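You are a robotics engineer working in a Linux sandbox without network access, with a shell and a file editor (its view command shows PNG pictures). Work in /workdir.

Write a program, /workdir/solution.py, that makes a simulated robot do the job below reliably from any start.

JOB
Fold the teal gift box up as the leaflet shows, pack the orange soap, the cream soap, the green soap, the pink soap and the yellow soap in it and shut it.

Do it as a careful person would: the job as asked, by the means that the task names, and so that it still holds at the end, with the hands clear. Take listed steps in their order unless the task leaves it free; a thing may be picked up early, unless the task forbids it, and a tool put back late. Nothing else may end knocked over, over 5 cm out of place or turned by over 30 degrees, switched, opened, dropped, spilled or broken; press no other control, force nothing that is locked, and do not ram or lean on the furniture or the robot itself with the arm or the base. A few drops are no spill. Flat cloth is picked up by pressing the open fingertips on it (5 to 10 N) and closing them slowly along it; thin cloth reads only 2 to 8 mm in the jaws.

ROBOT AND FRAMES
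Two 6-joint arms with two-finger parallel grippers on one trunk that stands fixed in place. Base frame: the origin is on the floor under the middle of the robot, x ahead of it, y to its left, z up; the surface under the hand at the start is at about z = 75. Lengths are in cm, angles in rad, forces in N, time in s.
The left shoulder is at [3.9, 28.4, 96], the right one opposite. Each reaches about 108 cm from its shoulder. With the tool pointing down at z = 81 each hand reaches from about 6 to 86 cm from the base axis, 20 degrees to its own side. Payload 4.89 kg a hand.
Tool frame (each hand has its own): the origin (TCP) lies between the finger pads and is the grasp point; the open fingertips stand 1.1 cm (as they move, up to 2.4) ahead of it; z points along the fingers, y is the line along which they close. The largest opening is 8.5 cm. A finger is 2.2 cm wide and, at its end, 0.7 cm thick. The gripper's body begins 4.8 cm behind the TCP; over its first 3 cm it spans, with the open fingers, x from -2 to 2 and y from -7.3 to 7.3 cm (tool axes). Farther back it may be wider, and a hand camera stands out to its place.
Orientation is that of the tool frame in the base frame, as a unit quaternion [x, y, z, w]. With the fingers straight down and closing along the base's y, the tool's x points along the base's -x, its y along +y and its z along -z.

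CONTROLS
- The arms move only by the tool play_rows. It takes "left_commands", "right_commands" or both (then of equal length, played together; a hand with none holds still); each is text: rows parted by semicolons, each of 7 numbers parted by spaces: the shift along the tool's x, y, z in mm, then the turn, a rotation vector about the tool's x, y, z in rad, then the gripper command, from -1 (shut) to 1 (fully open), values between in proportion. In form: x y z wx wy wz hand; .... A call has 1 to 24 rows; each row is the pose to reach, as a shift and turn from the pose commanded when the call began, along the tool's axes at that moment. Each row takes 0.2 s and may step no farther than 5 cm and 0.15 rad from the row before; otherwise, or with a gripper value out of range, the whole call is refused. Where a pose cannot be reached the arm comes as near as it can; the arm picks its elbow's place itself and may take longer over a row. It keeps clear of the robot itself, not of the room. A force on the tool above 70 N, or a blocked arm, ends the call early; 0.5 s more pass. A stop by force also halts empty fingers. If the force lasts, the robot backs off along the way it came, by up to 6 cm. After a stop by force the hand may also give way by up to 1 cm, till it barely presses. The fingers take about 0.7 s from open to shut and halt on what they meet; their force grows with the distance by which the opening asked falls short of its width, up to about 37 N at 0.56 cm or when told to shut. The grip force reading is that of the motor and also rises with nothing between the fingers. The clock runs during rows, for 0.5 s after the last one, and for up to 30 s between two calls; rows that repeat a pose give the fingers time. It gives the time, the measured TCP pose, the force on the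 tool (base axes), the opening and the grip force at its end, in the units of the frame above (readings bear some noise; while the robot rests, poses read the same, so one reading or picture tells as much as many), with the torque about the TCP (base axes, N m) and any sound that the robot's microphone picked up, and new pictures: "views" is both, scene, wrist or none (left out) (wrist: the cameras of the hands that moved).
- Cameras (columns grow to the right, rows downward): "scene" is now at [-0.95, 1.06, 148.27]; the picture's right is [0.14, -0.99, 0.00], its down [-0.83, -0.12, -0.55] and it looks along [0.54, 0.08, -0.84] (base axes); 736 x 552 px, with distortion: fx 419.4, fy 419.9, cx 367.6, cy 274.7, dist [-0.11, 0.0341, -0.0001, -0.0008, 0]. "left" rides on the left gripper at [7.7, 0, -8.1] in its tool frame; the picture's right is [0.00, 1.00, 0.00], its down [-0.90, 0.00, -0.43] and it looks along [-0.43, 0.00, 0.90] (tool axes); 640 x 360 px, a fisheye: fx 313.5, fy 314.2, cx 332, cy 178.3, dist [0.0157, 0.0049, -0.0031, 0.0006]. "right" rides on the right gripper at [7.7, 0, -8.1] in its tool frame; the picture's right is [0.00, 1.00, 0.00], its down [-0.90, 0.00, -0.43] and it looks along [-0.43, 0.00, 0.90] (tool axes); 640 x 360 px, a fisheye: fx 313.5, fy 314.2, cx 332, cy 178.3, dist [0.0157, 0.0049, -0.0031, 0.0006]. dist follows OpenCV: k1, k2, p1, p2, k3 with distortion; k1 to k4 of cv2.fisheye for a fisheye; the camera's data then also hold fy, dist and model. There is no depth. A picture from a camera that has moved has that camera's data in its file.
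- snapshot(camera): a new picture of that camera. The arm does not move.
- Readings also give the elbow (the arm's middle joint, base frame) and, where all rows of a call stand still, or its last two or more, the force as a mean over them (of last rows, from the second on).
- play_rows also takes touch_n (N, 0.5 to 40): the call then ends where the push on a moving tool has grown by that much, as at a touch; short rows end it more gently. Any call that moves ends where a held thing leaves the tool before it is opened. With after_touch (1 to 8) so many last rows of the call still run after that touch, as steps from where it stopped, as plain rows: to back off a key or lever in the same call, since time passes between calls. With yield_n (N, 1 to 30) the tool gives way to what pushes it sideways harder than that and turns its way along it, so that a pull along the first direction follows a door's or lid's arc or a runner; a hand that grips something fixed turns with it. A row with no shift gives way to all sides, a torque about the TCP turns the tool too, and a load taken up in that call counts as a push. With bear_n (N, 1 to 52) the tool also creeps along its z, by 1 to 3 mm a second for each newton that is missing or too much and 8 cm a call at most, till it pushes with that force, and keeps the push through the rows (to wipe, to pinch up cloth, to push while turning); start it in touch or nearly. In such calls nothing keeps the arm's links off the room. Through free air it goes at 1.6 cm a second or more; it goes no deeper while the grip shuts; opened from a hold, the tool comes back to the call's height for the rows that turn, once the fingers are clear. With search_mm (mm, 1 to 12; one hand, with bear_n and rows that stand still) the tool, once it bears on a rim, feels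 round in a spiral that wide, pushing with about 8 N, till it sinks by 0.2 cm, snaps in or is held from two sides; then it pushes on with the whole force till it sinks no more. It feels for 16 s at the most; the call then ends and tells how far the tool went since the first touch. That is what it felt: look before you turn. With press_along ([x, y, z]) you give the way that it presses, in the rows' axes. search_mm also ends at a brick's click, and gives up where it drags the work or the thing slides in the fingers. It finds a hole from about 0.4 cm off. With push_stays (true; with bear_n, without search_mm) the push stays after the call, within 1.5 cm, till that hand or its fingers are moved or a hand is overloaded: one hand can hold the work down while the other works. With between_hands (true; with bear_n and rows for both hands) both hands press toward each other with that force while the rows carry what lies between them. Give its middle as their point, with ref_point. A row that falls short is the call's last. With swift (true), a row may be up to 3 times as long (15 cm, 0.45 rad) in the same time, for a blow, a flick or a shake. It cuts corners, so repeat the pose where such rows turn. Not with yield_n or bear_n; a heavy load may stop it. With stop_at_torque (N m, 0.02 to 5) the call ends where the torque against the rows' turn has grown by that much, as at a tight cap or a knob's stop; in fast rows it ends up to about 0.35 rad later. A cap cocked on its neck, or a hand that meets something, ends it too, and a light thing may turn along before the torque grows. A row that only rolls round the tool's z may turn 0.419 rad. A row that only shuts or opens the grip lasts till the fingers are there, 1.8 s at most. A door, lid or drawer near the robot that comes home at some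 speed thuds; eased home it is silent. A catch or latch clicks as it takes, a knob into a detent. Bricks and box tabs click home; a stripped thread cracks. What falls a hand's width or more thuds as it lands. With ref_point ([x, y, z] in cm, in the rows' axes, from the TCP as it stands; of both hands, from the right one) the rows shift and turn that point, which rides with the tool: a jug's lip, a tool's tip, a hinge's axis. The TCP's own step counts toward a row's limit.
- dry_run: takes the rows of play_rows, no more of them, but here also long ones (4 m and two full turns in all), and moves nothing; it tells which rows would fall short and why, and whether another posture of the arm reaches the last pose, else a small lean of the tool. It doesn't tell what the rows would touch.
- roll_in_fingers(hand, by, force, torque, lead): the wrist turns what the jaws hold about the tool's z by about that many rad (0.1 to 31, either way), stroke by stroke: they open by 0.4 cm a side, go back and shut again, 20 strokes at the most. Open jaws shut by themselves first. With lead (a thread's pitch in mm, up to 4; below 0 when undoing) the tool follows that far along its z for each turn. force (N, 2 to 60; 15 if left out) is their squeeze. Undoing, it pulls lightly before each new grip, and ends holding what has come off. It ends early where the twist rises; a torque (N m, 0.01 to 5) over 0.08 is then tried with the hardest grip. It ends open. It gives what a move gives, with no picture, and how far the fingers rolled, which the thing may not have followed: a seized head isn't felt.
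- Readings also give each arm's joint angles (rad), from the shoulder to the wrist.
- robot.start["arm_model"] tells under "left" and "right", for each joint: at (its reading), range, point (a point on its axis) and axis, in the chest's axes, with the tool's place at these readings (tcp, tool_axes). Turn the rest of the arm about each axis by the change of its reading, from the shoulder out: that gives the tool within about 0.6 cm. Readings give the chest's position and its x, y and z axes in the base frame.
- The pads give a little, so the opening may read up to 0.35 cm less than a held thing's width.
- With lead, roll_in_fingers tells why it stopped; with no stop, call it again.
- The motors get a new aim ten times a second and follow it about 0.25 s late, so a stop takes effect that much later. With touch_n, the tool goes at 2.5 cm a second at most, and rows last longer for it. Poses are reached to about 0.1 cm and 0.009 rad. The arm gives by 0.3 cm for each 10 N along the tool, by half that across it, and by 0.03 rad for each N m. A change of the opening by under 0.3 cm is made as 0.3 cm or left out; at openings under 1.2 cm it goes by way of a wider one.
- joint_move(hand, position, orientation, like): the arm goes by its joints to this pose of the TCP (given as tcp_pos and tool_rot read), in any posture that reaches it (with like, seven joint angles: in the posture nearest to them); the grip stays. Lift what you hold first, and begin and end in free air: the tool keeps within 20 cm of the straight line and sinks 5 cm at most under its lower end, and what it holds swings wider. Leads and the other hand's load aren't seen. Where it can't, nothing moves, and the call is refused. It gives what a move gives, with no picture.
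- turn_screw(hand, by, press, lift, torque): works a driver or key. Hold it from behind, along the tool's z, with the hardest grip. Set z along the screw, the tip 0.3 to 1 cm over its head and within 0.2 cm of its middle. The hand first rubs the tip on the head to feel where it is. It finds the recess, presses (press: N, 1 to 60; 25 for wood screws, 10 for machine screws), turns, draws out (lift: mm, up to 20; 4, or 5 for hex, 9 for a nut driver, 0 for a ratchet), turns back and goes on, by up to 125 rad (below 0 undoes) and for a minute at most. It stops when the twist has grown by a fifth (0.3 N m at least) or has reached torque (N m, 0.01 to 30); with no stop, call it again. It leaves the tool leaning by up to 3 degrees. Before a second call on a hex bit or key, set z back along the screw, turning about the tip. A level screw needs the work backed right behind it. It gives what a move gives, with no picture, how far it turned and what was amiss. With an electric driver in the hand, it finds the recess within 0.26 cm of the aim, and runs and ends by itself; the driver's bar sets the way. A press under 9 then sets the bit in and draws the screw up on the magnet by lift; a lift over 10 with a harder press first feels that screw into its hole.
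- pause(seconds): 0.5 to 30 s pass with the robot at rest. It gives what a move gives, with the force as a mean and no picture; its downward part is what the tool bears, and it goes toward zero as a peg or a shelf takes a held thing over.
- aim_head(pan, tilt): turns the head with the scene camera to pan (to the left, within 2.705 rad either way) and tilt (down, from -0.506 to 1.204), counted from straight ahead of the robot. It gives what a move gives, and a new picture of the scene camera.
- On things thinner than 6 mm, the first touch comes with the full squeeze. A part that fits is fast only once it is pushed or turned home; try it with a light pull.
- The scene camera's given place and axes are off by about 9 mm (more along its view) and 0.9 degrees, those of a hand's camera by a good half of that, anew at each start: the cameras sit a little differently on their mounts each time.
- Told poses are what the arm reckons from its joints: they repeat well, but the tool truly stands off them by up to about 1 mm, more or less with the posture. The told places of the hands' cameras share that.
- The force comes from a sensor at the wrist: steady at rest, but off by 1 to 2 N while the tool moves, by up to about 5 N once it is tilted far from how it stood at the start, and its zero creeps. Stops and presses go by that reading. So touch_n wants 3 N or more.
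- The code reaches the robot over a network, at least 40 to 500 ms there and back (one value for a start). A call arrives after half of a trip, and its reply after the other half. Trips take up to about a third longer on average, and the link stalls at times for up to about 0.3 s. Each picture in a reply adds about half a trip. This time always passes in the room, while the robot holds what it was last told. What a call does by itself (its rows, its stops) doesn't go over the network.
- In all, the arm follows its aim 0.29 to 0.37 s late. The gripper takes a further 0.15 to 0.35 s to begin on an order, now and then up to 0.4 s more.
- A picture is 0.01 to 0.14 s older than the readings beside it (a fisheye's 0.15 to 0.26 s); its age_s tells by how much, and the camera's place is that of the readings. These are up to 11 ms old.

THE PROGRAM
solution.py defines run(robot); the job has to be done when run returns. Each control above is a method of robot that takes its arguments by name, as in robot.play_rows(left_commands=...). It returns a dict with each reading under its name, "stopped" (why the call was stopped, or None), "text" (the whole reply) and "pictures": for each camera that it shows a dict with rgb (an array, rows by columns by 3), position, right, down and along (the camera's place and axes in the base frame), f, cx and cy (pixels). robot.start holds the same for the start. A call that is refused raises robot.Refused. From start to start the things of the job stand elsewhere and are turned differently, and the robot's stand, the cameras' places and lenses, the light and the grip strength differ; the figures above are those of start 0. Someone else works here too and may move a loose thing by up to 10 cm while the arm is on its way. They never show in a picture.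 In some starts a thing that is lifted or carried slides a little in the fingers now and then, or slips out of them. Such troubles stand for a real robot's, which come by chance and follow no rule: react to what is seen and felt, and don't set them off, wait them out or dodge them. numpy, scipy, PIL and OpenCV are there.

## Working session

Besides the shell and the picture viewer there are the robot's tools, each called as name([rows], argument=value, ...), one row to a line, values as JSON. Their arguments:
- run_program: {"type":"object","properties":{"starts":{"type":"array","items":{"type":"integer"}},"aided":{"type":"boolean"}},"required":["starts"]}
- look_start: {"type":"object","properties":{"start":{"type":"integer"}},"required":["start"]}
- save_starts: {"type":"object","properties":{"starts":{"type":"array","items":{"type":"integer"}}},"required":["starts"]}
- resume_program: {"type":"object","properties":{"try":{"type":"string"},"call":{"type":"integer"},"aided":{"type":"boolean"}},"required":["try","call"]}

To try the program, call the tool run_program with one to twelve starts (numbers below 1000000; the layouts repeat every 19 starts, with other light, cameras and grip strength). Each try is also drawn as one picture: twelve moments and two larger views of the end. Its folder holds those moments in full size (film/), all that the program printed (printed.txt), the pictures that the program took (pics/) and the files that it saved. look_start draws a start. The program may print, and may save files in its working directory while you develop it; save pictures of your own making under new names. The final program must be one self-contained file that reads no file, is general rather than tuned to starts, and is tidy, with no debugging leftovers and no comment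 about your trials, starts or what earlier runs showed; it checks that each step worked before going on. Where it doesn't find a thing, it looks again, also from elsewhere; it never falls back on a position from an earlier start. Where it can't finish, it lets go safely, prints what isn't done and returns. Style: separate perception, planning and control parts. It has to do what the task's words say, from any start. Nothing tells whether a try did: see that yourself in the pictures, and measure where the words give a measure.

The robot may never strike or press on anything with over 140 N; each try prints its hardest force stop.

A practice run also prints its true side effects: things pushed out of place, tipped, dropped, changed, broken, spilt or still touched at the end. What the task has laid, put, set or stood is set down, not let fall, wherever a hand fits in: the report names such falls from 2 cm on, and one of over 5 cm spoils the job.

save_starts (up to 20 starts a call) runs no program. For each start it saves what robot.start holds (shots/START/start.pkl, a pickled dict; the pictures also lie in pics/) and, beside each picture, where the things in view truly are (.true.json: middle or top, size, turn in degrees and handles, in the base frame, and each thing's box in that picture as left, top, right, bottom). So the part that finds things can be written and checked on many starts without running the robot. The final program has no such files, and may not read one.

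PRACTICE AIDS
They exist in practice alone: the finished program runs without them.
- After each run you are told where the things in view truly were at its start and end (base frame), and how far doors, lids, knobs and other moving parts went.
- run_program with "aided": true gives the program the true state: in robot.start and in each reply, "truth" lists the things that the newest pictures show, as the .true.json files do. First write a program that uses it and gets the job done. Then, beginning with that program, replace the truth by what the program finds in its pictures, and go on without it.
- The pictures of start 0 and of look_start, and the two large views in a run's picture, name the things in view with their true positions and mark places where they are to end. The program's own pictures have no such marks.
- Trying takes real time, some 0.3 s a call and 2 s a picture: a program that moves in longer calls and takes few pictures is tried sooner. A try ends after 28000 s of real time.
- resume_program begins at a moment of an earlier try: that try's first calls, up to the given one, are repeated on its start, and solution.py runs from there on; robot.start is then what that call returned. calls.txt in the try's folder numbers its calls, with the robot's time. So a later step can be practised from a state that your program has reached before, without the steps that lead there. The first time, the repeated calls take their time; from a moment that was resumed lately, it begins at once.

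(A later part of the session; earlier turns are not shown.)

run_program(starts=[1,3,4,5,7,10,16,18], aided=true)

```text
start 1: the program ran to its end; ended at 678 s after 245 calls; force stops 0; side effects: none; picture: runs/055_start1/film.png
truly, at the start (base frame, cm): teal gift box middle [53.2, 6.0, 75.1], turned -110.0 degrees; orange soap middle [53.0, -18.6, 76.8], turned -99.0 degrees; teal gift box inside top [53.4, 6.0, 75.3], turned -110.0 degrees; cream soap middle [54.8, -29.2, 76.8], turned -106.0 degrees; green soap middle [60.8, -20.3, 76.8], turned -104.0 degrees; pink soap middle [62.6, -30.9, 76.8], turned -97.0 degrees; yellow soap middle [68.6, -22.0, 76.8], turned -101.0 degrees; clothes peg jaw middle [58.9, -52.9, 86.0], turned to -0.0 degrees (shut 0.0, open 18.0); clothes peg middle [56.1, -52.9, 86.0], turned -89.0 degrees; clothes peg middle [59.9, -52.9, 86.0], turned -92.0 degrees; clothes peg jaw middle [55.0, -52.9, 86.0], turned to -0.0 degrees (shut 0.0, open 18.0); clothes peg jaw middle [63.3, -52.9, 86.0], turned to -0.0 degrees (shut 0.0, open 18.0); clothes peg middle [64.4, -52.9, 86.0], turned -91.0 degrees; clothes peg jaw middle [67.2, -52.8, 86.0], turned to -0.0 degrees (shut 0.0, open 18.0); clothes peg middle [68.2, -52.7, 86.0], turned -89.0 degrees; clothes peg jaw middle [58.2, -61.5, 86.0], turned to -0.0 degrees (shut 0.0, open 18.0)
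truly, at the end (base frame, cm): teal gift box middle [51.6, 6.6, 75.2], turned -81.0 degrees; orange soap middle [53.0, -18.6, 76.8], turned -99.0 degrees; teal gift box inside top [51.7, 6.6, 75.3], turned -81.0 degrees; cream soap middle [54.8, -29.2, 76.8], turned -106.0 degrees; green soap middle [60.8, -20.3, 76.8], turned -104.0 degrees; pink soap middle [62.6, -30.9, 76.8], turned -97.0 degrees; yellow soap middle [68.6, -22.0, 76.8], turned -101.0 degrees; teal gift box inner wall middle [39.2, 4.6, 79.6], turned to 58.3 degrees (shut 90.0, open 0.0); teal gift box right front ear middle [45.0, -2.5, 77.8], turned to 88.1 degrees (shut 90.0, open 0.0); teal gift box left back ear middle [57.9, 15.9, 77.7], turned to 91.3 degrees (shut 90.0, open 0.0); teal gift box left side middle [49.8, 17.3, 77.6], turned to 85.6 degrees (shut 90.0, open 0.0); teal gift box front wall middle [41.3, 4.9, 76.0], turned to 20.6 degrees (shut 90.0, open 0.0); teal gift box right side middle [53.3, -4.1, 77.6], turned to 85.6 degrees (shut 90.0, open 0.0); teal gift box left front ear middle [42.4, 13.2, 77.8], turned to 85.7 degrees (shut 90.0, open 0.0); teal gift box right back ear middle [60.6, -0.2, 77.7], turned to 90.8 degrees (shut 90.0, open 0.0); teal gift box back wall middle [62.0, 8.3, 75.2], turned to 0.0 degrees (shut 90.0, open 0.0)
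truly, parts that move: clothes peg jaw turns from 0 (shut) to 18 (open) degrees: -0 at the start, -0 to -0 on the way, -0 at the end; clothes peg jaw turns from 0 (shut) to 18 (open) degrees: -0 at the start, -0 to -0 on the way, -0 at the end; clothes peg jaw turns from 0 (shut) to 18 (open) degrees: -0 at the start, -0 to -0 on the way, -0 at the end; clothes peg jaw turns from 0 (shut) to 18 (open) degrees: -0 at the start, -0 to -0 on the way, -0 at the end; clothes peg jaw turns from 0 (shut) to 18 (open) degrees: -0 at the start, -0 to -0 on the way, -0 at the end; clothes peg jaw turns from 0 (shut) to 18 (open) degrees: -0 at the start, -0 to -0 on the way, -0 at the end; teal gift box back wall turns from 90 (shut) to 0 (open) degrees: -0 at the start, -0 to 0.1 on the way, 0 at the end; teal gift box right side turns from 90 (shut) to 0 (open) degrees: 0 at the start, 0 to 146 on the way, 85.6 at the end
 
real 2307 s 19:14:33 {'play_rows': 1851, 'aim_head': 4, 'snapshot': 104, 'pause': 303}

start 3: the program ran to its end; ended at 1252 s after 534 calls; force stops 0; side effects: none; picture: runs/055_start3/film.png
truly, at the start (base frame, cm): teal gift box middle [36.9, 13.6, 75.1], turned -82.0 degrees; orange soap middle [40.9, -17.4, 76.8], turned -54.0 degrees; teal gift box inside top [37.1, 13.6, 75.3], turned -82.0 degrees; cream soap middle [49.8, -23.6, 76.8], turned -61.0 degrees; green soap middle [47.6, -13.0, 76.8], turned -59.0 degrees; pink soap middle [56.5, -19.2, 76.8], turned -52.0 degrees; yellow soap middle [54.3, -8.6, 76.8], turned -56.0 degrees; clothes peg middle [58.2, -42.8, 86.0], turned -89.0 degrees; clothes peg jaw middle [57.1, -42.8, 86.0], turned to -0.0 degrees (shut 0.0, open 18.0); clothes peg middle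 [54.3, -42.9, 86.0], turned -91.0 degrees; clothes peg jaw middle [53.3, -43.0, 86.0], turned to -0.0 degrees (shut 0.0, open 18.0); clothes peg middle [59.4, -51.7, 86.0], turned -98.0 degrees; clothes peg jaw middle [58.3, -51.6, 86.0], turned to -0.0 degrees (shut 0.0, open 18.0); clothes peg middle [49.9, -42.9, 86.0], turned -92.0 degrees; clothes peg middle [55.7, -51.9, 86.0], turned -81.0 degrees; clothes peg jaw middle [48.8, -42.9, 86.0], turned to -0.0 degrees (shut 0.0, open 18.0)
truly, at the end (base frame, cm): teal gift box middle [43.3, 16.7, 75.1], turned -95.0 degrees; orange soap middle [47.1, 22.8, 76.4], turned -5.0 degrees; teal gift box inside top [43.5, 16.7, 75.3], turned -95.0 degrees; cream soap middle [46.5, 16.6, 76.4], turned -5.0 degrees; green soap middle [40.4, 20.9, 76.4], turned -95.0 degrees; pink soap middle [46.2, 10.4, 76.4], turned -5.0 degrees; yellow soap middle [39.9, 13.1, 76.4], turned -95.0 degrees; teal gift box wall top middle [35.5, 17.4, 80.0], turned to 83.7 degrees (shut 90.0, open 0.0); teal gift box inner wall middle [35.9, 17.4, 77.7], turned to 95.4 degrees (shut 90.0, open 0.0); teal gift box front wall middle [35.2, 17.4, 77.6], turned to 89.4 degrees (shut 90.0, open 0.0); teal gift box right side middle [42.4, 6.1, 77.6], turned to 89.7 degrees (shut 90.0, open 0.0); teal gift box right back ear middle [50.4, 8.1, 77.6], turned to 91.0 degrees (shut 90.0, open 0.0); teal gift box left side middle [44.3, 27.3, 77.6], turned to 89.8 degrees (shut 90.0, open 0.0); teal gift box right lid wing middle [59.3, 3.9, 84.4], turned to 48.8 degrees (shut 90.0, open 0.0); teal gift box lid flap middle [65.6, 14.8, 89.8], turned to 83.9 degrees (shut 90.0, open 0.0); teal gift box lid middle [61.0, 15.2, 83.2], turned to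 2.2 degrees (shut 90.0, open 0.0)
truly, parts that move: clothes peg jaw turns from 0 (shut) to 18 (open) degrees: -0 at the start, -0 to -0 on the way, -0 at the end; clothes peg jaw turns from 0 (shut) to 18 (open) degrees: -0 at the start, -0 to -0 on the way, -0 at the end; clothes peg jaw turns from 0 (shut) to 18 (open) degrees: -0 at the start, -0 to -0 on the way, -0 at the end; clothes peg jaw turns from 0 (shut) to 18 (open) degrees: -0 at the start, -0 to -0 on the way, -0 at the end; clothes peg jaw turns from 0 (shut) to 18 (open) degrees: -0 at the start, -0 to -0 on the way, -0 at the end; clothes peg jaw turns from 0 (shut) to 18 (open) degrees: -0 at the start, -0 to -0 on the way, -0 at the end; clothes peg jaw turns from 0 (shut) to 18 (open) degrees: -0 at the start, -0 to -0 on the way, -0 at the end; teal gift box back wall turns from 90 (shut) to 0 (open) degrees: -0 at the start, -0.4 to 83 on the way, 38.7 at the end
 
real 5631 s 20:09:56 {'play_rows': 4370, 'aim_head': 4, 'snapshot': 785, 'pause': 319}

start 4: the program ran to its end; ended at 999 s after 409 calls; force stops 0; side effects: none; picture: runs/055_start4/film.png
truly, at the start (base frame, cm): teal gift box middle [47.3, 5.0, 75.1], turned -92.0 degrees; orange soap middle [43.2, -36.1, 76.8], turned 4.0 degrees; teal gift box inside top [47.4, 4.9, 75.3], turned -92.0 degrees; cream soap middle [53.1, -32.0, 76.8], turned -3.0 degrees; green soap middle [43.1, -28.1, 76.8], turned -1.0 degrees; pink soap middle [53.0, -24.0, 76.8], turned 6.0 degrees; yellow soap middle [43.0, -20.1, 76.8], turned 2.0 degrees; clothes peg jaw middle [63.3, -57.9, 86.0], turned to -0.0 degrees (shut 0.0, open 18.0); clothes peg middle [59.9, -57.9, 86.0], turned -92.0 degrees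; clothes peg jaw middle [58.9, -57.9, 86.0], turned to -0.0 degrees (shut 0.0, open 18.0); clothes peg middle [64.4, -57.9, 86.0], turned -91.0 degrees; clothes peg jaw middle [67.2, -57.8, 86.0], turned to -0.0 degrees (shut 0.0, open 18.0); clothes peg middle [56.1, -57.9, 86.0], turned -89.0 degrees; clothes peg middle [68.2, -57.7, 86.0], turned -89.0 degrees; clothes peg jaw middle [55.0, -57.9, 86.0], turned to -0.0 degrees (shut 0.0, open 18.0); clothes peg middle [59.3, -66.5, 86.0], turned -93.0 degrees
truly, at the end (base frame, cm): teal gift box inside top [44.6, 3.2, 75.3], turned -91.0 degrees; teal gift box right side middle [44.2, -7.5, 77.6], turned to 89.5 degrees (shut 90.0, open 0.0); teal gift box right lid wing middle [44.5, -7.1, 77.8], turned to 87.8 degrees (shut 90.0, open 0.0); teal gift box left side middle [44.6, 13.9, 77.6], turned to 89.5 degrees (shut 90.0, open 0.0); teal gift box left lid wing middle [44.9, 13.5, 77.8], turned to 87.7 degrees (shut 90.0, open 0.0); teal gift box wall top middle [36.6, 3.3, 80.0], turned to 81.5 degrees (shut 90.0, open 0.0); teal gift box lid middle [44.9, 3.2, 79.6], turned to 92.7 degrees (shut 90.0, open 0.0); teal gift box inner wall middle [36.9, 3.3, 77.7], turned to 97.5 degrees (shut 90.0, open 0.0); teal gift box front wall middle [36.2, 3.3, 77.6], turned to 89.5 degrees (shut 90.0, open 0.0); teal gift box lid flap middle [37.3, 3.3, 77.3], turned to 87.5 degrees (shut 90.0, open 0.0); teal gift box back wall middle [52.6, 3.0, 77.6], turned to 89.8 degrees (shut 90.0, open 0.0); soap board middle [48.1, -28.1, 75.4], turned 1.0 degrees
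truly, parts that move: clothes peg jaw turns from 0 (shut) to 18 (open) degrees: -0 at the start, -0 to -0 on the way, -0 at the end; clothes peg jaw turns from 0 (shut) to 18 (open) degrees: -0 at the start, -0 to -0 on the way, -0 at the end; clothes peg jaw turns from 0 (shut) to 18 (open) degrees: -0 at the start, -0 to -0 on the way, -0 at the end; clothes peg jaw turns from 0 (shut) to 18 (open) degrees: -0 at the start, -0 to -0 on the way, -0 at the end; clothes peg jaw turns from 0 (shut) to 18 (open) degrees: -0 at the start, -0 to -0 on the way, -0 at the end; clothes peg jaw turns from 0 (shut) to 18 (open) degrees: -0 at the start, -0 to -0 on the way, -0 at the end; teal gift box back wall turns from 90 (shut) to 0 (open) degrees: -0 at the start, -0.3 to 90.6 on the way, 89.8 at the end; teal gift box right side turns from 90 (shut) to 0 (open) degrees: 0 at the start, 0 to 146.1 on the way, 89.5 at the end
 
real 4374 s 19:49:37 {'play_rows': 3373, 'aim_head': 4, 'snapshot': 314, 'pause': 581}

start 5: the program ran to its end; ended at 799 s after 255 calls; force stops 0; side effects: none; picture: runs/055_start5/film.png
truly, at the start (base frame, cm): teal gift box middle [51.8, 30.5, 75.1], turned -8.0 degrees; orange soap middle [62.4, -10.7, 76.8], turned 180.0 degrees; teal gift box inside top [51.8, 30.7, 75.3], turned -8.0 degrees; cream soap middle [52.2, -14.1, 76.8], turned 173.0 degrees; green soap middle [62.0, -18.7, 76.8], turned 175.0 degrees; pink soap middle [51.8, -22.1, 76.8], turned -178.0 degrees; yellow soap middle [61.5, -26.7, 76.8], turned 178.0 degrees; soap board middle [57.0, -18.4, 75.4], turned 177.0 degrees; teal gift box front wall middle [50.3, 20.0, 75.1], turned to -0.0 degrees (shut 90.0, open 0.0); teal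 gift box wall top middle [49.9, 17.3, 75.1], turned to -0.0 degrees (shut 90.0, open 0.0); teal gift box inner wall middle [49.5, 14.7, 75.1], turned to -0.0 degrees (shut 90.0, open 0.0); teal gift box right front ear middle [63.2, 18.0, 75.1], turned to -0.0 degrees (shut 90.0, open 0.0); clothes peg middle [56.1, -47.9, 86.0], turned -89.0 degrees; clothes peg jaw middle [55.0, -47.9, 86.0], turned to -0.0 degrees (shut 0.0, open 18.0); clothes peg jaw middle [58.8, -47.9, 86.0], turned to -0.0 degrees (shut 0.0, open 18.0); teal gift box right side middle [64.7, 28.7, 75.1], turned to 0.0 degrees (shut 90.0, open 0.0)
truly, at the end (base frame, cm): teal gift box middle [51.6, 15.4, 75.2], turned -100.0 degrees; orange soap middle [62.4, -10.7, 76.8], turned 180.0 degrees; teal gift box inside top [51.8, 15.4, 75.3], turned -100.0 degrees; cream soap middle [52.2, -14.1, 76.8], turned 173.0 degrees; green soap middle [62.0, -18.7, 76.8], turned 175.0 degrees; pink soap middle [51.8, -22.1, 76.8], turned -178.0 degrees; yellow soap middle [61.5, -26.7, 76.8], turned 178.0 degrees; teal gift box inner wall middle [39.9, 17.6, 79.5], turned to 68.3 degrees (shut 90.0, open 0.0); teal gift box right front ear middle [42.4, 9.0, 77.8], turned to 87.5 degrees (shut 90.0, open 0.0); teal gift box left back ear middle [60.8, 22.1, 77.8], turned to 90.3 degrees (shut 90.0, open 0.0); teal gift box left side middle [53.6, 26.1, 77.6], turned to 85.0 degrees (shut 90.0, open 0.0); teal gift box front wall middle [41.4, 17.3, 76.0], turned to 21.6 degrees (shut 90.0, open 0.0); teal gift box left front ear middle [45.2, 24.7, 77.8], turned to 86.6 degrees (shut 90.0, open 0.0); teal gift box right side middle [49.7, 4.7, 77.6], turned to 84.4 degrees (shut 90.0, open 0.0);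 teal gift box right back ear middle [57.9, 6.0, 77.8], turned to 90.4 degrees (shut 90.0, open 0.0); teal gift box back wall middle [62.0, 13.6, 75.2], turned to 0.0 degrees (shut 90.0, open 0.0)
truly, parts that move: teal gift box front wall turns from 90 (shut) to 0 (open) degrees: -0 at the start, -0.1 to 91.7 on the way, 21.6 at the end; teal gift box wall top turns from 90 (shut) to 0 (open) degrees: -0 at the start, -0 to 58.6 on the way, 29.3 at the end; teal gift box inner wall turns from 90 (shut) to 0 (open) degrees: -0 at the start, -0 to 122.7 on the way, 68.3 at the end; teal gift box right front ear turns from 90 (shut) to 0 (open) degrees: -0 at the start, -21.6 to 151.7 on the way, 87.5 at the end; clothes peg jaw turns from 0 (shut) to 18 (open) degrees: -0 at the start, -0 to -0 on the way, -0 at the end; clothes peg jaw turns from 0 (shut) to 18 (open) degrees: -0 at the start, -0 to -0 on the way, -0 at the end; teal gift box right side turns from 90 (shut) to 0 (open) degrees: 0 at the start, 0 to 143.8 on the way, 84.4 at the end; clothes peg jaw turns from 0 (shut) to 18 (open) degrees: -0 at the start, -0 to -0 on the way, -0 at the end
 
real 2722 s 19:21:27 {'play_rows': 2207, 'aim_head': 5, 'snapshot': 153, 'pause': 311}

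start 7: the program ran to its end; ended at 1013 s after 411 calls; force stops 0; side effects: none; picture: runs/055_start7/film.png
truly, at the start (base frame, cm): teal gift box middle [48.8, 6.1, 75.1], turned -81.0 degrees; orange soap middle [43.3, -37.9, 76.8], turned -21.0 degrees; teal gift box inside top [48.9, 6.1, 75.3], turned -81.0 degrees; cream soap middle [54.0, -38.2, 76.8], turned -28.0 degrees; green soap middle [46.5, -30.5, 76.8], turned -26.0 degrees; pink soap middle [57.2, -30.9, 76.8], turned -19.0 degrees; yellow soap middle [49.6, -23.2, 76.8], turned -23.0 degrees; clothes peg middle [54.4, -57.9, 86.0], turned -91.0 degrees; clothes peg jaw middle [53.3, -57.9, 86.0], turned to -0.0 degrees (shut 0.0, open 18.0); clothes peg jaw middle [57.2, -57.8, 86.0], turned to -0.0 degrees (shut 0.0, open 18.0); clothes peg middle [58.2, -57.8, 86.0], turned -89.0 degrees; clothes peg middle [49.9, -57.9, 86.0], turned -92.0 degrees; clothes peg jaw middle [48.9, -57.9, 86.0], turned to -0.0 degrees (shut 0.0, open 18.0); clothes peg middle [46.1, -57.9, 86.0], turned -89.0 degrees; clothes peg jaw middle [45.0, -57.9, 86.0], turned to -0.0 degrees (shut 0.0, open 18.0); clothes peg middle [55.8, -66.9, 86.0], turned -81.0 degrees
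truly, at the end (base frame, cm): teal gift box inside top [35.4, 4.6, 75.3], turned -90.0 degrees; teal gift box right lid wing middle [35.5, -5.7, 77.8], turned to 87.8 degrees (shut 90.0, open 0.0); teal gift box right side middle [35.3, -6.1, 77.6], turned to 89.5 degrees (shut 90.0, open 0.0); teal gift box left side middle [35.3, 15.3, 77.6], turned to 89.4 degrees (shut 90.0, open 0.0); teal gift box left lid wing middle [35.5, 14.9, 77.8], turned to 87.7 degrees (shut 90.0, open 0.0); teal gift box wall top middle [27.4, 4.6, 80.0], turned to 83.7 degrees (shut 90.0, open 0.0); teal gift box lid middle [35.8, 4.6, 79.6], turned to 92.3 degrees (shut 90.0, open 0.0); teal gift box front wall middle [27.1, 4.6, 77.6], turned to 89.4 degrees (shut 90.0, open 0.0); teal gift box inner wall middle [27.8, 4.6, 77.7], turned to 95.4 degrees (shut 90.0, open 0.0); teal gift box lid flap middle [28.1, 4.6, 77.3], turned to 88.1 degrees (shut 90.0, open 0.0); teal gift box back wall middle [43.4, 4.6, 77.6], turned to 90.2 degrees (shut 90.0, open 0.0); soap board middle [51.6, -34.2, 75.4], turned -25.0 degrees
truly, parts that move: clothes peg jaw turns from 0 (shut) to 18 (open) degrees: -0 at the start, -0 to -0 on the way, -0 at the end; clothes peg jaw turns from 0 (shut) to 18 (open) degrees: -0 at the start, -0 to -0 on the way, -0 at the end; clothes peg jaw turns from 0 (shut) to 18 (open) degrees: -0 at the start, -0 to -0 on the way, -0 at the end; clothes peg jaw turns from 0 (shut) to 18 (open) degrees: -0 at the start, -0 to -0 on the way, -0 at the end; clothes peg jaw turns from 0 (shut) to 18 (open) degrees: -0 at the start, -0 to -0 on the way, -0 at the end; teal gift box back wall turns from 90 (shut) to 0 (open) degrees: -0 at the start, -0.2 to 90.5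 on the way, 90.2 at the end; teal gift box left side turns from 90 (shut) to 0 (open) degrees: 0 at the start, 0 to 146.6 on the way, 89.4 at the end; teal gift box left back ear turns from 90 (shut) to 0 (open) degrees: 0 at the start, -27.9 to 151.6 on the way, 90.1 at the end
 
real 4541 s 19:52:24 {'play_rows': 3514, 'aim_head': 4, 'snapshot': 326, 'pause': 595}

start 10: the program ran to its end; ended at 768 s after 285 calls; force stops 0; side effects: none; picture: runs/055_start10/film.png
truly, at the start (base frame, cm): teal gift box middle [51.6, 21.8, 75.1], turned -99.0 degrees; orange soap middle [64.0, -16.5, 76.8], turned 83.0 degrees; teal gift box inside top [51.7, 21.7, 75.3], turned -99.0 degrees; cream soap middle [61.7, -6.0, 76.8], turned 76.0 degrees; green soap middle [56.1, -15.1, 76.8], turned 78.0 degrees; pink soap middle [53.9, -4.6, 76.8], turned 85.0 degrees; yellow soap middle [48.2, -13.8, 76.8], turned 81.0 degrees; clothes peg middle [68.2, -47.7, 86.0], turned -89.0 degrees; clothes peg jaw middle [67.2, -47.8, 86.0], turned to -0.0 degrees (shut 0.0, open 18.0); clothes peg middle [64.4, -47.9, 86.0], turned -91.0 degrees; clothes peg jaw middle [63.3, -47.9, 86.0], turned to -0.0 degrees (shut 0.0, open 18.0); teal gift box back wall middle [62.0, 20.1, 75.1], turned to -0.0 degrees (shut 90.0, open 0.0); clothes peg middle [59.9, -47.9, 86.0], turned -92.0 degrees; clothes peg jaw middle [58.9, -47.9, 86.0], turned to -0.0 degrees (shut 0.0, open 18.0); teal gift box right side middle [49.5, 8.9, 75.1], turned to 0.0 degrees (shut 90.0, open 0.0); clothes peg middle [56.1, -47.9, 86.0], turned -89.0 degrees
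truly, at the end (base frame, cm): teal gift box middle [36.0, 17.2, 75.1], turned -96.0 degrees; orange soap middle [64.2, -16.8, 76.8], turned 84.0 degrees; teal gift box inside top [36.2, 17.2, 75.3], turned -96.0 degrees; cream soap middle [61.8, -6.3, 76.8], turned 77.0 degrees; green soap middle [56.3, -15.6, 76.8], turned 79.0 degrees; pink soap middle [53.9, -5.1, 76.8], turned 86.0 degrees; yellow soap middle [48.4, -14.4, 76.8], turned 82.0 degrees; teal gift box wall top middle [28.2, 18.0, 80.0], turned to 80.8 degrees (shut 90.0, open 0.0); teal gift box left side middle [37.2, 27.8, 77.6], turned to 89.1 degrees (shut 90.0, open 0.0); teal gift box inner wall middle [28.6, 18.0, 77.7], turned to 98.2 degrees (shut 90.0, open 0.0); teal gift box left back ear middle [44.6, 24.3, 77.6], turned to 90.8 degrees (shut 90.0, open 0.0); teal gift box front wall middle [27.9, 18.1, 77.6], turned to 89.5 degrees (shut 90.0, open 0.0); teal gift box right lid wing middle [55.3, 2.9, 77.2], turned to 0.0 degrees (shut 90.0, open 0.0); teal gift box lid flap middle [65.2, 14.0, 80.1], turned to 25.4 degrees (shut 90.0, open 0.0); teal gift box lid middle [56.3, 14.9, 77.1], turned to 11.2 degrees (shut 90.0, open 0.0); teal gift box right back ear middle [42.9, 8.4, 77.6], turned to 90.3 degrees (shut 90.0, open 0.0)
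truly, parts that move: clothes peg jaw turns from 0 (shut) to 18 (open) degrees: -0 at the start, -0 to -0 on the way, -0 at the end; clothes peg jaw turns from 0 (shut) to 18 (open) degrees: -0 at the start, -0 to -0 on the way, -0 at the end; teal gift box back wall turns from 90 (shut) to 0 (open) degrees: -0 at the start, -0.2 to 15.7 on the way, 2.2 at the end; clothes peg jaw turns from 0 (shut) to 18 (open) degrees: -0 at the start, -0 to -0 on the way, -0 at the end; teal gift box right side turns from 90 (shut) to 0 (open) degrees: 0 at the start, 0 to 146.1 on the way, 89.8 at the end; clothes peg jaw turns from 0 (shut) to 18 (open) degrees: -0 at the start, -0 to -0 on the way, -0 at the end; clothes peg jaw turns from 0 (shut) to 18 (open) degrees: -0 at the start, -0 to -0 on the way, -0 at the end; clothes peg jaw turns from 0 (shut) to 18 (open) degrees: -0 at the start, -0 to -0 on the way, -0 at the end
 
real 2432 s 19:17:10 {'play_rows': 1964, 'aim_head': 3, 'snapshot': 145, 'pause': 253}

start 16: the program ran to its end; ended at 39 s after 24 calls; force stops 0; side effects: none; picture: runs/055_start16/film.png
truly, at the start (base frame, cm): teal gift box middle [34.9, 16.6, 75.1], turned -91.0 degrees; orange soap middle [56.6, -9.6, 76.8], turned 157.0 degrees; teal gift box inside top [35.1, 16.6, 75.3], turned -91.0 degrees; cream soap middle [45.8, -8.8, 76.8], turned 150.0 degrees; green soap middle [53.1, -16.8, 76.8], turned 152.0 degrees; pink soap middle [42.4, -16.0, 76.8], turned 159.0 degrees; yellow soap middle [49.6, -24.0, 76.8], turned 155.0 degrees; clothes peg middle [58.2, -42.8, 86.0], turned -89.0 degrees; clothes peg jaw middle [57.1, -42.8, 86.0], turned to -0.0 degrees (shut 0.0, open 18.0); clothes peg middle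 [54.3, -42.9, 86.0], turned -91.0 degrees; clothes peg jaw middle [53.3, -43.0, 86.0], turned to -0.0 degrees (shut 0.0, open 18.0); clothes peg middle [49.9, -42.9, 86.0], turned -92.0 degrees; clothes peg jaw middle [48.8, -42.9, 86.0], turned to -0.0 degrees (shut 0.0, open 18.0); clothes peg middle [46.1, -42.9, 86.0], turned -89.0 degrees; clothes peg middle [59.4, -51.7, 86.0], turned -98.0 degrees; small orange t-shirt middle [82.9, -19.6, 78.6], its own corners (two of the hem, then the upper outer ends) [[91.5, -18.2, 75.6], [83.7, -20.0, 75.5], [78.1, -9.7, 75.5], [88.6, -27.0, 75.5]], the middle of its top edge [73.9, -16.8, 75.6], 21% lying open
truly, at the end (base frame, cm): teal gift box middle [34.9, 16.6, 75.1], turned -91.0 degrees; orange soap middle [56.6, -9.6, 76.8], turned 157.0 degrees; teal gift box inside top [35.1, 16.6, 75.3], turned -91.0 degrees; cream soap middle [45.8, -8.8, 76.8], turned 150.0 degrees; green soap middle [53.1, -16.8, 76.8], turned 152.0 degrees; pink soap middle [42.4, -16.0, 76.8], turned 159.0 degrees; yellow soap middle [49.6, -24.0, 76.8], turned 155.0 degrees; clothes peg middle [58.2, -42.8, 86.0], turned -89.0 degrees; clothes peg jaw middle [57.1, -42.8, 86.0], turned to -0.0 degrees (shut 0.0, open 18.0); clothes peg middle [54.3, -42.9, 86.0], turned -91.0 degrees; clothes peg jaw middle [53.3, -43.0, 86.0], turned to -0.0 degrees (shut 0.0, open 18.0); clothes peg middle [49.9, -42.9, 86.0], turned -92.0 degrees; clothes peg jaw middle [48.8, -42.9, 86.0], turned to -0.0 degrees (shut 0.0, open 18.0); clothes peg middle [46.1, -42.9, 86.0], turned -89.0 degrees; clothes peg jaw middle [45.0, -42.9, 86.0], turned to -0.0 degrees (shut 0.0, open 18.0); clothes peg middle [59.4, -51.7, 86.0], turned -98.0 degrees
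truly, parts that move: clothes peg jaw turns from 0 (shut) to 18 (open) degrees: -0 at the start, -0 to -0 on the way, -0 at the end; clothes peg jaw turns from 0 (shut) to 18 (open) degrees: -0 at the start, -0 to -0 on the way, -0 at the end; clothes peg jaw turns from 0 (shut) to 18 (open) degrees: -0 at the start, -0 to -0 on the way, -0 at the end; clothes peg jaw turns from 0 (shut) to 18 (open) degrees: -0 at the start, -0 to -0 on the way, -0 at the end; clothes peg jaw turns from 0 (shut) to 18 (open) degrees: -0 at the start, -0 to -0 on the way, -0 at the end
 
real 91 s 18:38:14 {'play_rows': 91}

start 18: the program ran to its end; ended at 649 s after 225 calls; force stops 0; side effects: none; picture: runs/055_start18/film.png
truly, at the start (base frame, cm): teal gift box middle [38.7, 21.8, 75.1], turned -92.0 degrees; orange soap middle [50.4, -22.7, 76.8], turned 44.0 degrees; teal gift box inside top [38.9, 21.8, 75.3], turned -92.0 degrees; cream soap middle [55.3, -13.1, 76.8], turned 37.0 degrees; green soap middle [45.1, -16.7, 76.8], turned 39.0 degrees; pink soap middle [50.0, -7.1, 76.8], turned 46.0 degrees; yellow soap middle [39.9, -10.7, 76.8], turned 42.0 degrees; teal gift box lid middle [59.3, 21.2, 75.1], turned to 0.0 degrees (shut 90.0, open 0.0); teal gift box lid flap middle [68.9, 20.9, 75.1], turned to 0.0 degrees (shut 90.0, open 0.0); teal gift box left lid wing middle [60.0, 33.2, 75.1], turned to 0.0 degrees (shut 90.0, open 0.0); teal gift box back wall middle [49.3, 21.5, 75.1], turned to -0.0 degrees (shut 90.0, open 0.0); teal gift box right lid wing middle [59.2, 9.1, 75.1], turned to 0.0 degrees (shut 90.0, open 0.0); clothes peg middle [49.9, -47.9, 86.0], turned -92.0 degrees; clothes peg jaw middle [48.8, -47.9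, 86.0], turned to -0.0 degrees (shut 0.0, open 18.0); clothes peg jaw middle [53.3, -48.0, 86.0], turned to -0.0 degrees (shut 0.0, open 18.0); soap board middle [48.9, -13.4, 75.4], turned 41.0 degrees
truly, at the end (base frame, cm): teal gift box middle [32.8, 15.3, 75.1], turned -91.0 degrees; orange soap middle [50.3, -26.3, 76.8], turned 43.0 degrees; teal gift box inside top [33.0, 15.3, 75.3], turned -91.0 degrees; cream soap middle [55.4, -16.8, 76.8], turned 36.0 degrees; green soap middle [45.2, -20.2, 76.8], turned 38.0 degrees; pink soap middle [50.3, -10.7, 76.8], turned 45.0 degrees; yellow soap middle [40.1, -14.0, 76.8], turned 41.0 degrees; teal gift box wall top middle [25.0, 15.5, 80.0], turned to 86.1 degrees (shut 90.0, open 0.0); teal gift box left side middle [33.0, 26.0, 77.6], turned to 89.7 degrees (shut 90.0, open 0.0); teal gift box inner wall middle [25.4, 15.5, 77.6], turned to 93.0 degrees (shut 90.0, open 0.0); teal gift box front wall middle [24.7, 15.5, 77.6], turned to 89.4 degrees (shut 90.0, open 0.0); teal gift box left back ear middle [40.8, 23.1, 77.6], turned to 90.5 degrees (shut 90.0, open 0.0); teal gift box right back ear middle [40.4, 7.2, 77.5], turned to 92.2 degrees (shut 90.0, open 0.0); teal gift box right side middle [32.6, 4.7, 77.6], turned to 89.9 degrees (shut 90.0, open 0.0); teal gift box right lid wing middle [53.5, 2.9, 75.2], turned to 0.0 degrees (shut 90.0, open 0.0); teal gift box back wall middle [43.4, 15.1, 75.2], turned to 0.0 degrees (shut 90.0, open 0.0)
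truly, parts that move: teal gift box lid turns from 90 (shut) to 0 (open) degrees: 0 at the start, 0 to 0.5 on the way, -0 at the end; teal gift box lid flap turns from 90 (shut) to 0 (open) degrees: 0 at the start, 0 to 1 on the way, 0.8 at the end; teal gift box left lid wing turns from 90 (shut) to 0 (open) degrees: 0 at the start, 0 to 0 on the way, 0 at the end; teal gift box back wall turns from 90 (shut) to 0 (open) degrees: -0 at the start, -0.3 to 0.1 on the way, 0 at the end; teal gift box right lid wing turns from 90 (shut) to 0 (open) degrees: 0 at the start, 0 to 0 on the way, 0 at the end; clothes peg jaw turns from 0 (shut) to 18 (open) degrees: -0 at the start, -0 to -0 on the way, -0 at the end; clothes peg jaw turns from 0 (shut) to 18 (open) degrees: -0 at the start, -0 to -0 on the way, -0 at the end; clothes peg jaw turns from 0 (shut) to 18 (open) degrees: -0 at the start, -0 to -0 on the way, -0 at the end
 
real 2028 s 19:09:50 {'play_rows': 1581, 'aim_head': 4, 'snapshot': 123, 'pause': 263}
```

```bash
cd /workdir; for d in runs/055_*; do echo "== $d $(wc -l < $d/trace.txt)"; grep -h '!!\|Error' $d/trace.txt | cut -c1-150; done
```

```text
== runs/055_start1 40
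[140] !! Trying again: the front wall is not locked
[168] !! Trying again: the front wall is not locked
[207] !! Trying again: the front wall is not locked
[245] !! Stopped, as the front wall is not locked. Not done: lock the front wall, raise the back wall, fold the wings, fold the flap, stand the lid up
== runs/055_start10 56
[198] !! Trying again: the back wall does not stay up
[227] !! Trying again: the back wall does not stay up
[256] !! Trying again: the back wall does not stay up
[285] !! Stopped, as the back wall does not stay up. Not done: raise the back wall, fold the wings, fold the flap, stand the lid up, pack the soaps, s
== runs/055_start16 12
[6] !! Trying again: stopped in row 7 (right hand): the arm was blocked (hand on something outside); the commanded pose is now the measured one
[12] !! Trying again: stopped in row 3 (right hand): the arm was blocked (hand on something outside); the commanded pose is now the measured one
[18] !! Trying again: stopped in row 3 (right hand): the arm was blocked (hand on something outside); the commanded pose is now the measured one
[24] !! Stopped, as stopped in row 4 (right hand): the arm was blocked (hand on something outside); the commanded pose is now the measured one. Not do
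== runs/055_start18 51
[189] !! Trying again: the back wall does not stay up
[201] !! Trying again: a pose is out of reach
[213] !! Trying again: a pose is out of reach
[225] !! Stopped, as a pose is out of reach. Not done: raise the back wall, fold the wings, fold the flap, stand the lid up, pack the soaps, shut the 
== runs/055_start3 200
[411] !! Trying again: the yellow soap does not keep still
[454] !! Trying again: the yellow soap does not keep still
[493] !! Trying again: the yellow soap does not keep still
[534] !! Stopped, as the yellow soap does not keep still. Not done: pack the soaps, shut the lid
== runs/055_start4 97
[174] !! Trying again: the back wall does not stay up
[409] !! The box is folded, packed and shut.
== runs/055_start5 44
[148] !! Trying again: the front wall is not locked
[178] !! Trying again: the front wall is not locked
[217] !! Trying again: the front wall is not locked
[255] !! Stopped, as the front wall is not locked. Not done: lock the front wall, raise the back wall, fold the wings, fold the flap, stand the lid up
== runs/055_start7 101
[411] !! The box is folded, packed and shut.
```

```bash
cd /workdir; ls; wc -l src/*.py; ls runs | tail -20; cat src/a_model.py
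```

```text
dev
pics
runs
shots
solution.py
src
start0
  157 src/a_model.py
  255 src/b_perception.py
  195 src/c_things.py
  439 src/d_planning.py
  124 src/e_control.py
  651 src/f_job.py
 1821 total
045_start4
046_start4
047_start4
048_start4
049_start4
050_start4
051_start4
052_start4
053_start14
054_start0
054_start12
054_start5
055_start1
055_start10
055_start16
055_start18
055_start3
055_start4
055_start5
055_start7
"""Fold the teal gift box, pack the five soaps in it and shut it.

The file has five parts: the model (frames and the card's cutting pattern), perception, planning,
control, and the job that strings them together.  Lengths are in cm, forces in N, angles in degrees.
The box frame has its origin on the table under the middle of the box's floor, with U along the
front wall, V toward the lid and Z up.
"""
import math
import time
from collections import namedtuple
from contextlib import suppress

import cv2
import numpy as np
from scipy import ndimage, sparse
from scipy.sparse.csgraph import dijkstra
from scipy.spatial.transform import Rotation

# ======================================================================================================
# Model
# ======================================================================================================

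U, V, Z = np.eye(3)
HANDS = {-1: 'left', 1: 'right'}
TABLE_HEIGHT = 75.0
CARD = 0.3
HALF = CARD / 2
SOAP = np.array([6.0, 4.2, 2.2])
BOARD_HEIGHT = 0.7

Pose = namedtuple('Pose', 'p R gap')
Panel = namedtuple('Panel', 'parent hinge out outline')


class Failure(Exception):
    """A step did not work."""


def cos(deg):
    return math.cos(math.radians(deg))


def sin(deg):
    return math.sin(math.radians(deg))


def unit(v):
    v = np.asarray(v, float)
    return v / np.maximum(np.linalg.norm(v, axis=-1, keepdims=True), 1e-9)


def turn(axis, deg):
    return Rotation.from_rotvec(np.asarray(axis, float) * math.radians(deg)).as_matrix()


def wrap(deg, period=360):
    return (deg + period / 2) % period - period / 2


class Place:
    """A frame that lies flat, at x, y, z in the base frame and turned by yaw."""

    def __init__(self, x, y, yaw, z):
        self.x, self.y, self.yaw, self.z = x, y, yaw, z
        self.origin = np.array([x, y, z], float)
        self.R = turn(Z, yaw)

    def points(self, local):
        return np.asarray(local, float) @ self.R.T + self.origin

    def local(self, points):
        return (np.asarray(points, float) - self.origin) @ self.R

    def pose(self, pose):
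        return Pose(self.points(pose.p), self.R @ pose.R, pose.gap)

    def apart(self, other, arm=15.0):
        """How far the two frames are apart, counting a turn at the end of the given arm."""
        return math.hypot(self.x - other.x, self.y - other.y) + arm * abs(math.radians(wrap(self.yaw - other.yaw)))


def cutting_pattern():
    """The panels of the flat blank, parents first.  The floor's own angle tips the tray about its back edge."""
    def band(v0, v1, u0, u1=None):
        u1 = u0 if u1 is None else u1
        return [(-u0, v0), (u0, v0), (u1, v1), (-u1, v1)]

    panels = {
        'floor': Panel(None, (0, 8.15), -V, band(-8.15, 8.15, 10.65)),
        'front wall': Panel('floor', (0, -8.15), -V, band(-8.15, -12.95, 10.75)),
        'wall top': Panel('front wall', (0, -12.95), -V, band(-12.95, -13.6, 10.3)),
        'inner wall': Panel('wall top', (0, -13.6), -V, band(-13.6, -18.15, 10.3, 10.0)),
        'back wall': Panel('floor', (0, 8.15), V, band(8.15, 13.0, 10.55)),
        'lid': Panel('back wall', (0, 13.0), V, band(13.0, 28.3, 10.2)),
        'flap': Panel('lid', (0, 28.3), V, band(28.3, 32.2, 9.2, 8.7)),
    }
    side = [(10.65, -7.85), (15.45, -7.85), (15.45, 7.85), (10.65, 7.85)]
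    ear = [(10.9, 7.85), (15.15, 7.85), (15.15, 11.8), (14.15, 13.6), (10.9, 13.6)]
    wing = [(10.2, 13.7), (12.1, 14.7), (13.5, 16.4), (14.05, 18.3), (14.05, 26.3), (12.9, 28.0), (10.2, 28.0)]
    for s, name in HANDS.items():
        panels[name + ' side'] = Panel('floor', (s * 10.65, 0), s * U, [(s * u, v) for u, v in side])
        panels[name + ' wing'] = Panel('lid', (s * 10.2, 22.3), s * U, [(s * u, v) for u, v in wing])
        for t, end in ((-1, ' front ear'), (1, ' back ear')):
            panels[name + end] = Panel(name + ' side', (s * 13, t * 7.85), t * V, [(s * u, t * v) for u, v in ear])
    for name, panel in panels.items():
        outline = np.array([(u, v, HALF) for u, v in panel.outline])
        if np.cross(outline[1] - outline[0], outline[2] - outline[1])[2] < 0:
            outline = outline[::-1]
        panels[name] = panel._replace(hinge=np.array([*panel.hinge, HALF]), outline=outline)
    return panels


PANELS = cutting_pattern()
FLAT = {name: 0.0 for name in PANELS}


def panel_frames(angles):
    """For each panel the rotation and shift that take it from the flat blank to where it stands."""
    frames = {None: (np.eye(3), np.zeros(3))}
    for name, panel in PANELS.items():
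        R, t = frames[panel.parent]
        fold = turn(np.cross(panel.out, Z), angles[name])
        frames[name] = (R @ fold, t + R @ (panel.hinge - fold @ panel.hinge))
    del frames[None]
    return frames


class Rim:
    """Points along the edges of all panels, with the direction of each edge."""

    def __init__(self, spacing):
        points, along, owner = [], [], []
        for index, panel in enumerate(PANELS.values()):
            for a, b in zip(panel.outline, np.roll(panel.outline, -1, axis=0)):
                count = round(np.linalg.norm(b - a) / spacing)
                points += [a + (b - a) * (k + 0.5) / count for k in range(count)]
                along += [unit(b - a)] * count
                owner += [index] * count
        self.points, self.along, self.owner = np.array(points), np.array(along), np.array(owner)
        beyond = self.points + 0.05 * np.cross(self.along, Z)
        self.cut = ~np.any([inside(panel.outline, beyond) for panel in PANELS.values()], axis=0)

    def folded(self, angles):
        """The points, their edges' directions and their panels' normals in the box frame."""
        frames = list(panel_frames(angles).values())
        R = np.array([R for R, _ in frames])[self.owner]
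        t = np.array([t for _, t in frames])[self.owner]
        return np.einsum('nij,nj->ni', R, self.points) + t, np.einsum('nij,nj->ni', R, self.along), R[:, :, 2]


def inside(outline, points, margin=0.0):
    """Which points lie within a convex, counter-clockwise outline (in its plane)."""
    inward = unit(np.cross(Z, np.roll(outline, -1, axis=0) - outline))
    return np.all(points @ inward.T - np.sum(outline * inward, axis=1) > margin, axis=1)


FINE_RIM, COARSE_RIM = Rim(0.6), Rim(2.5)
```

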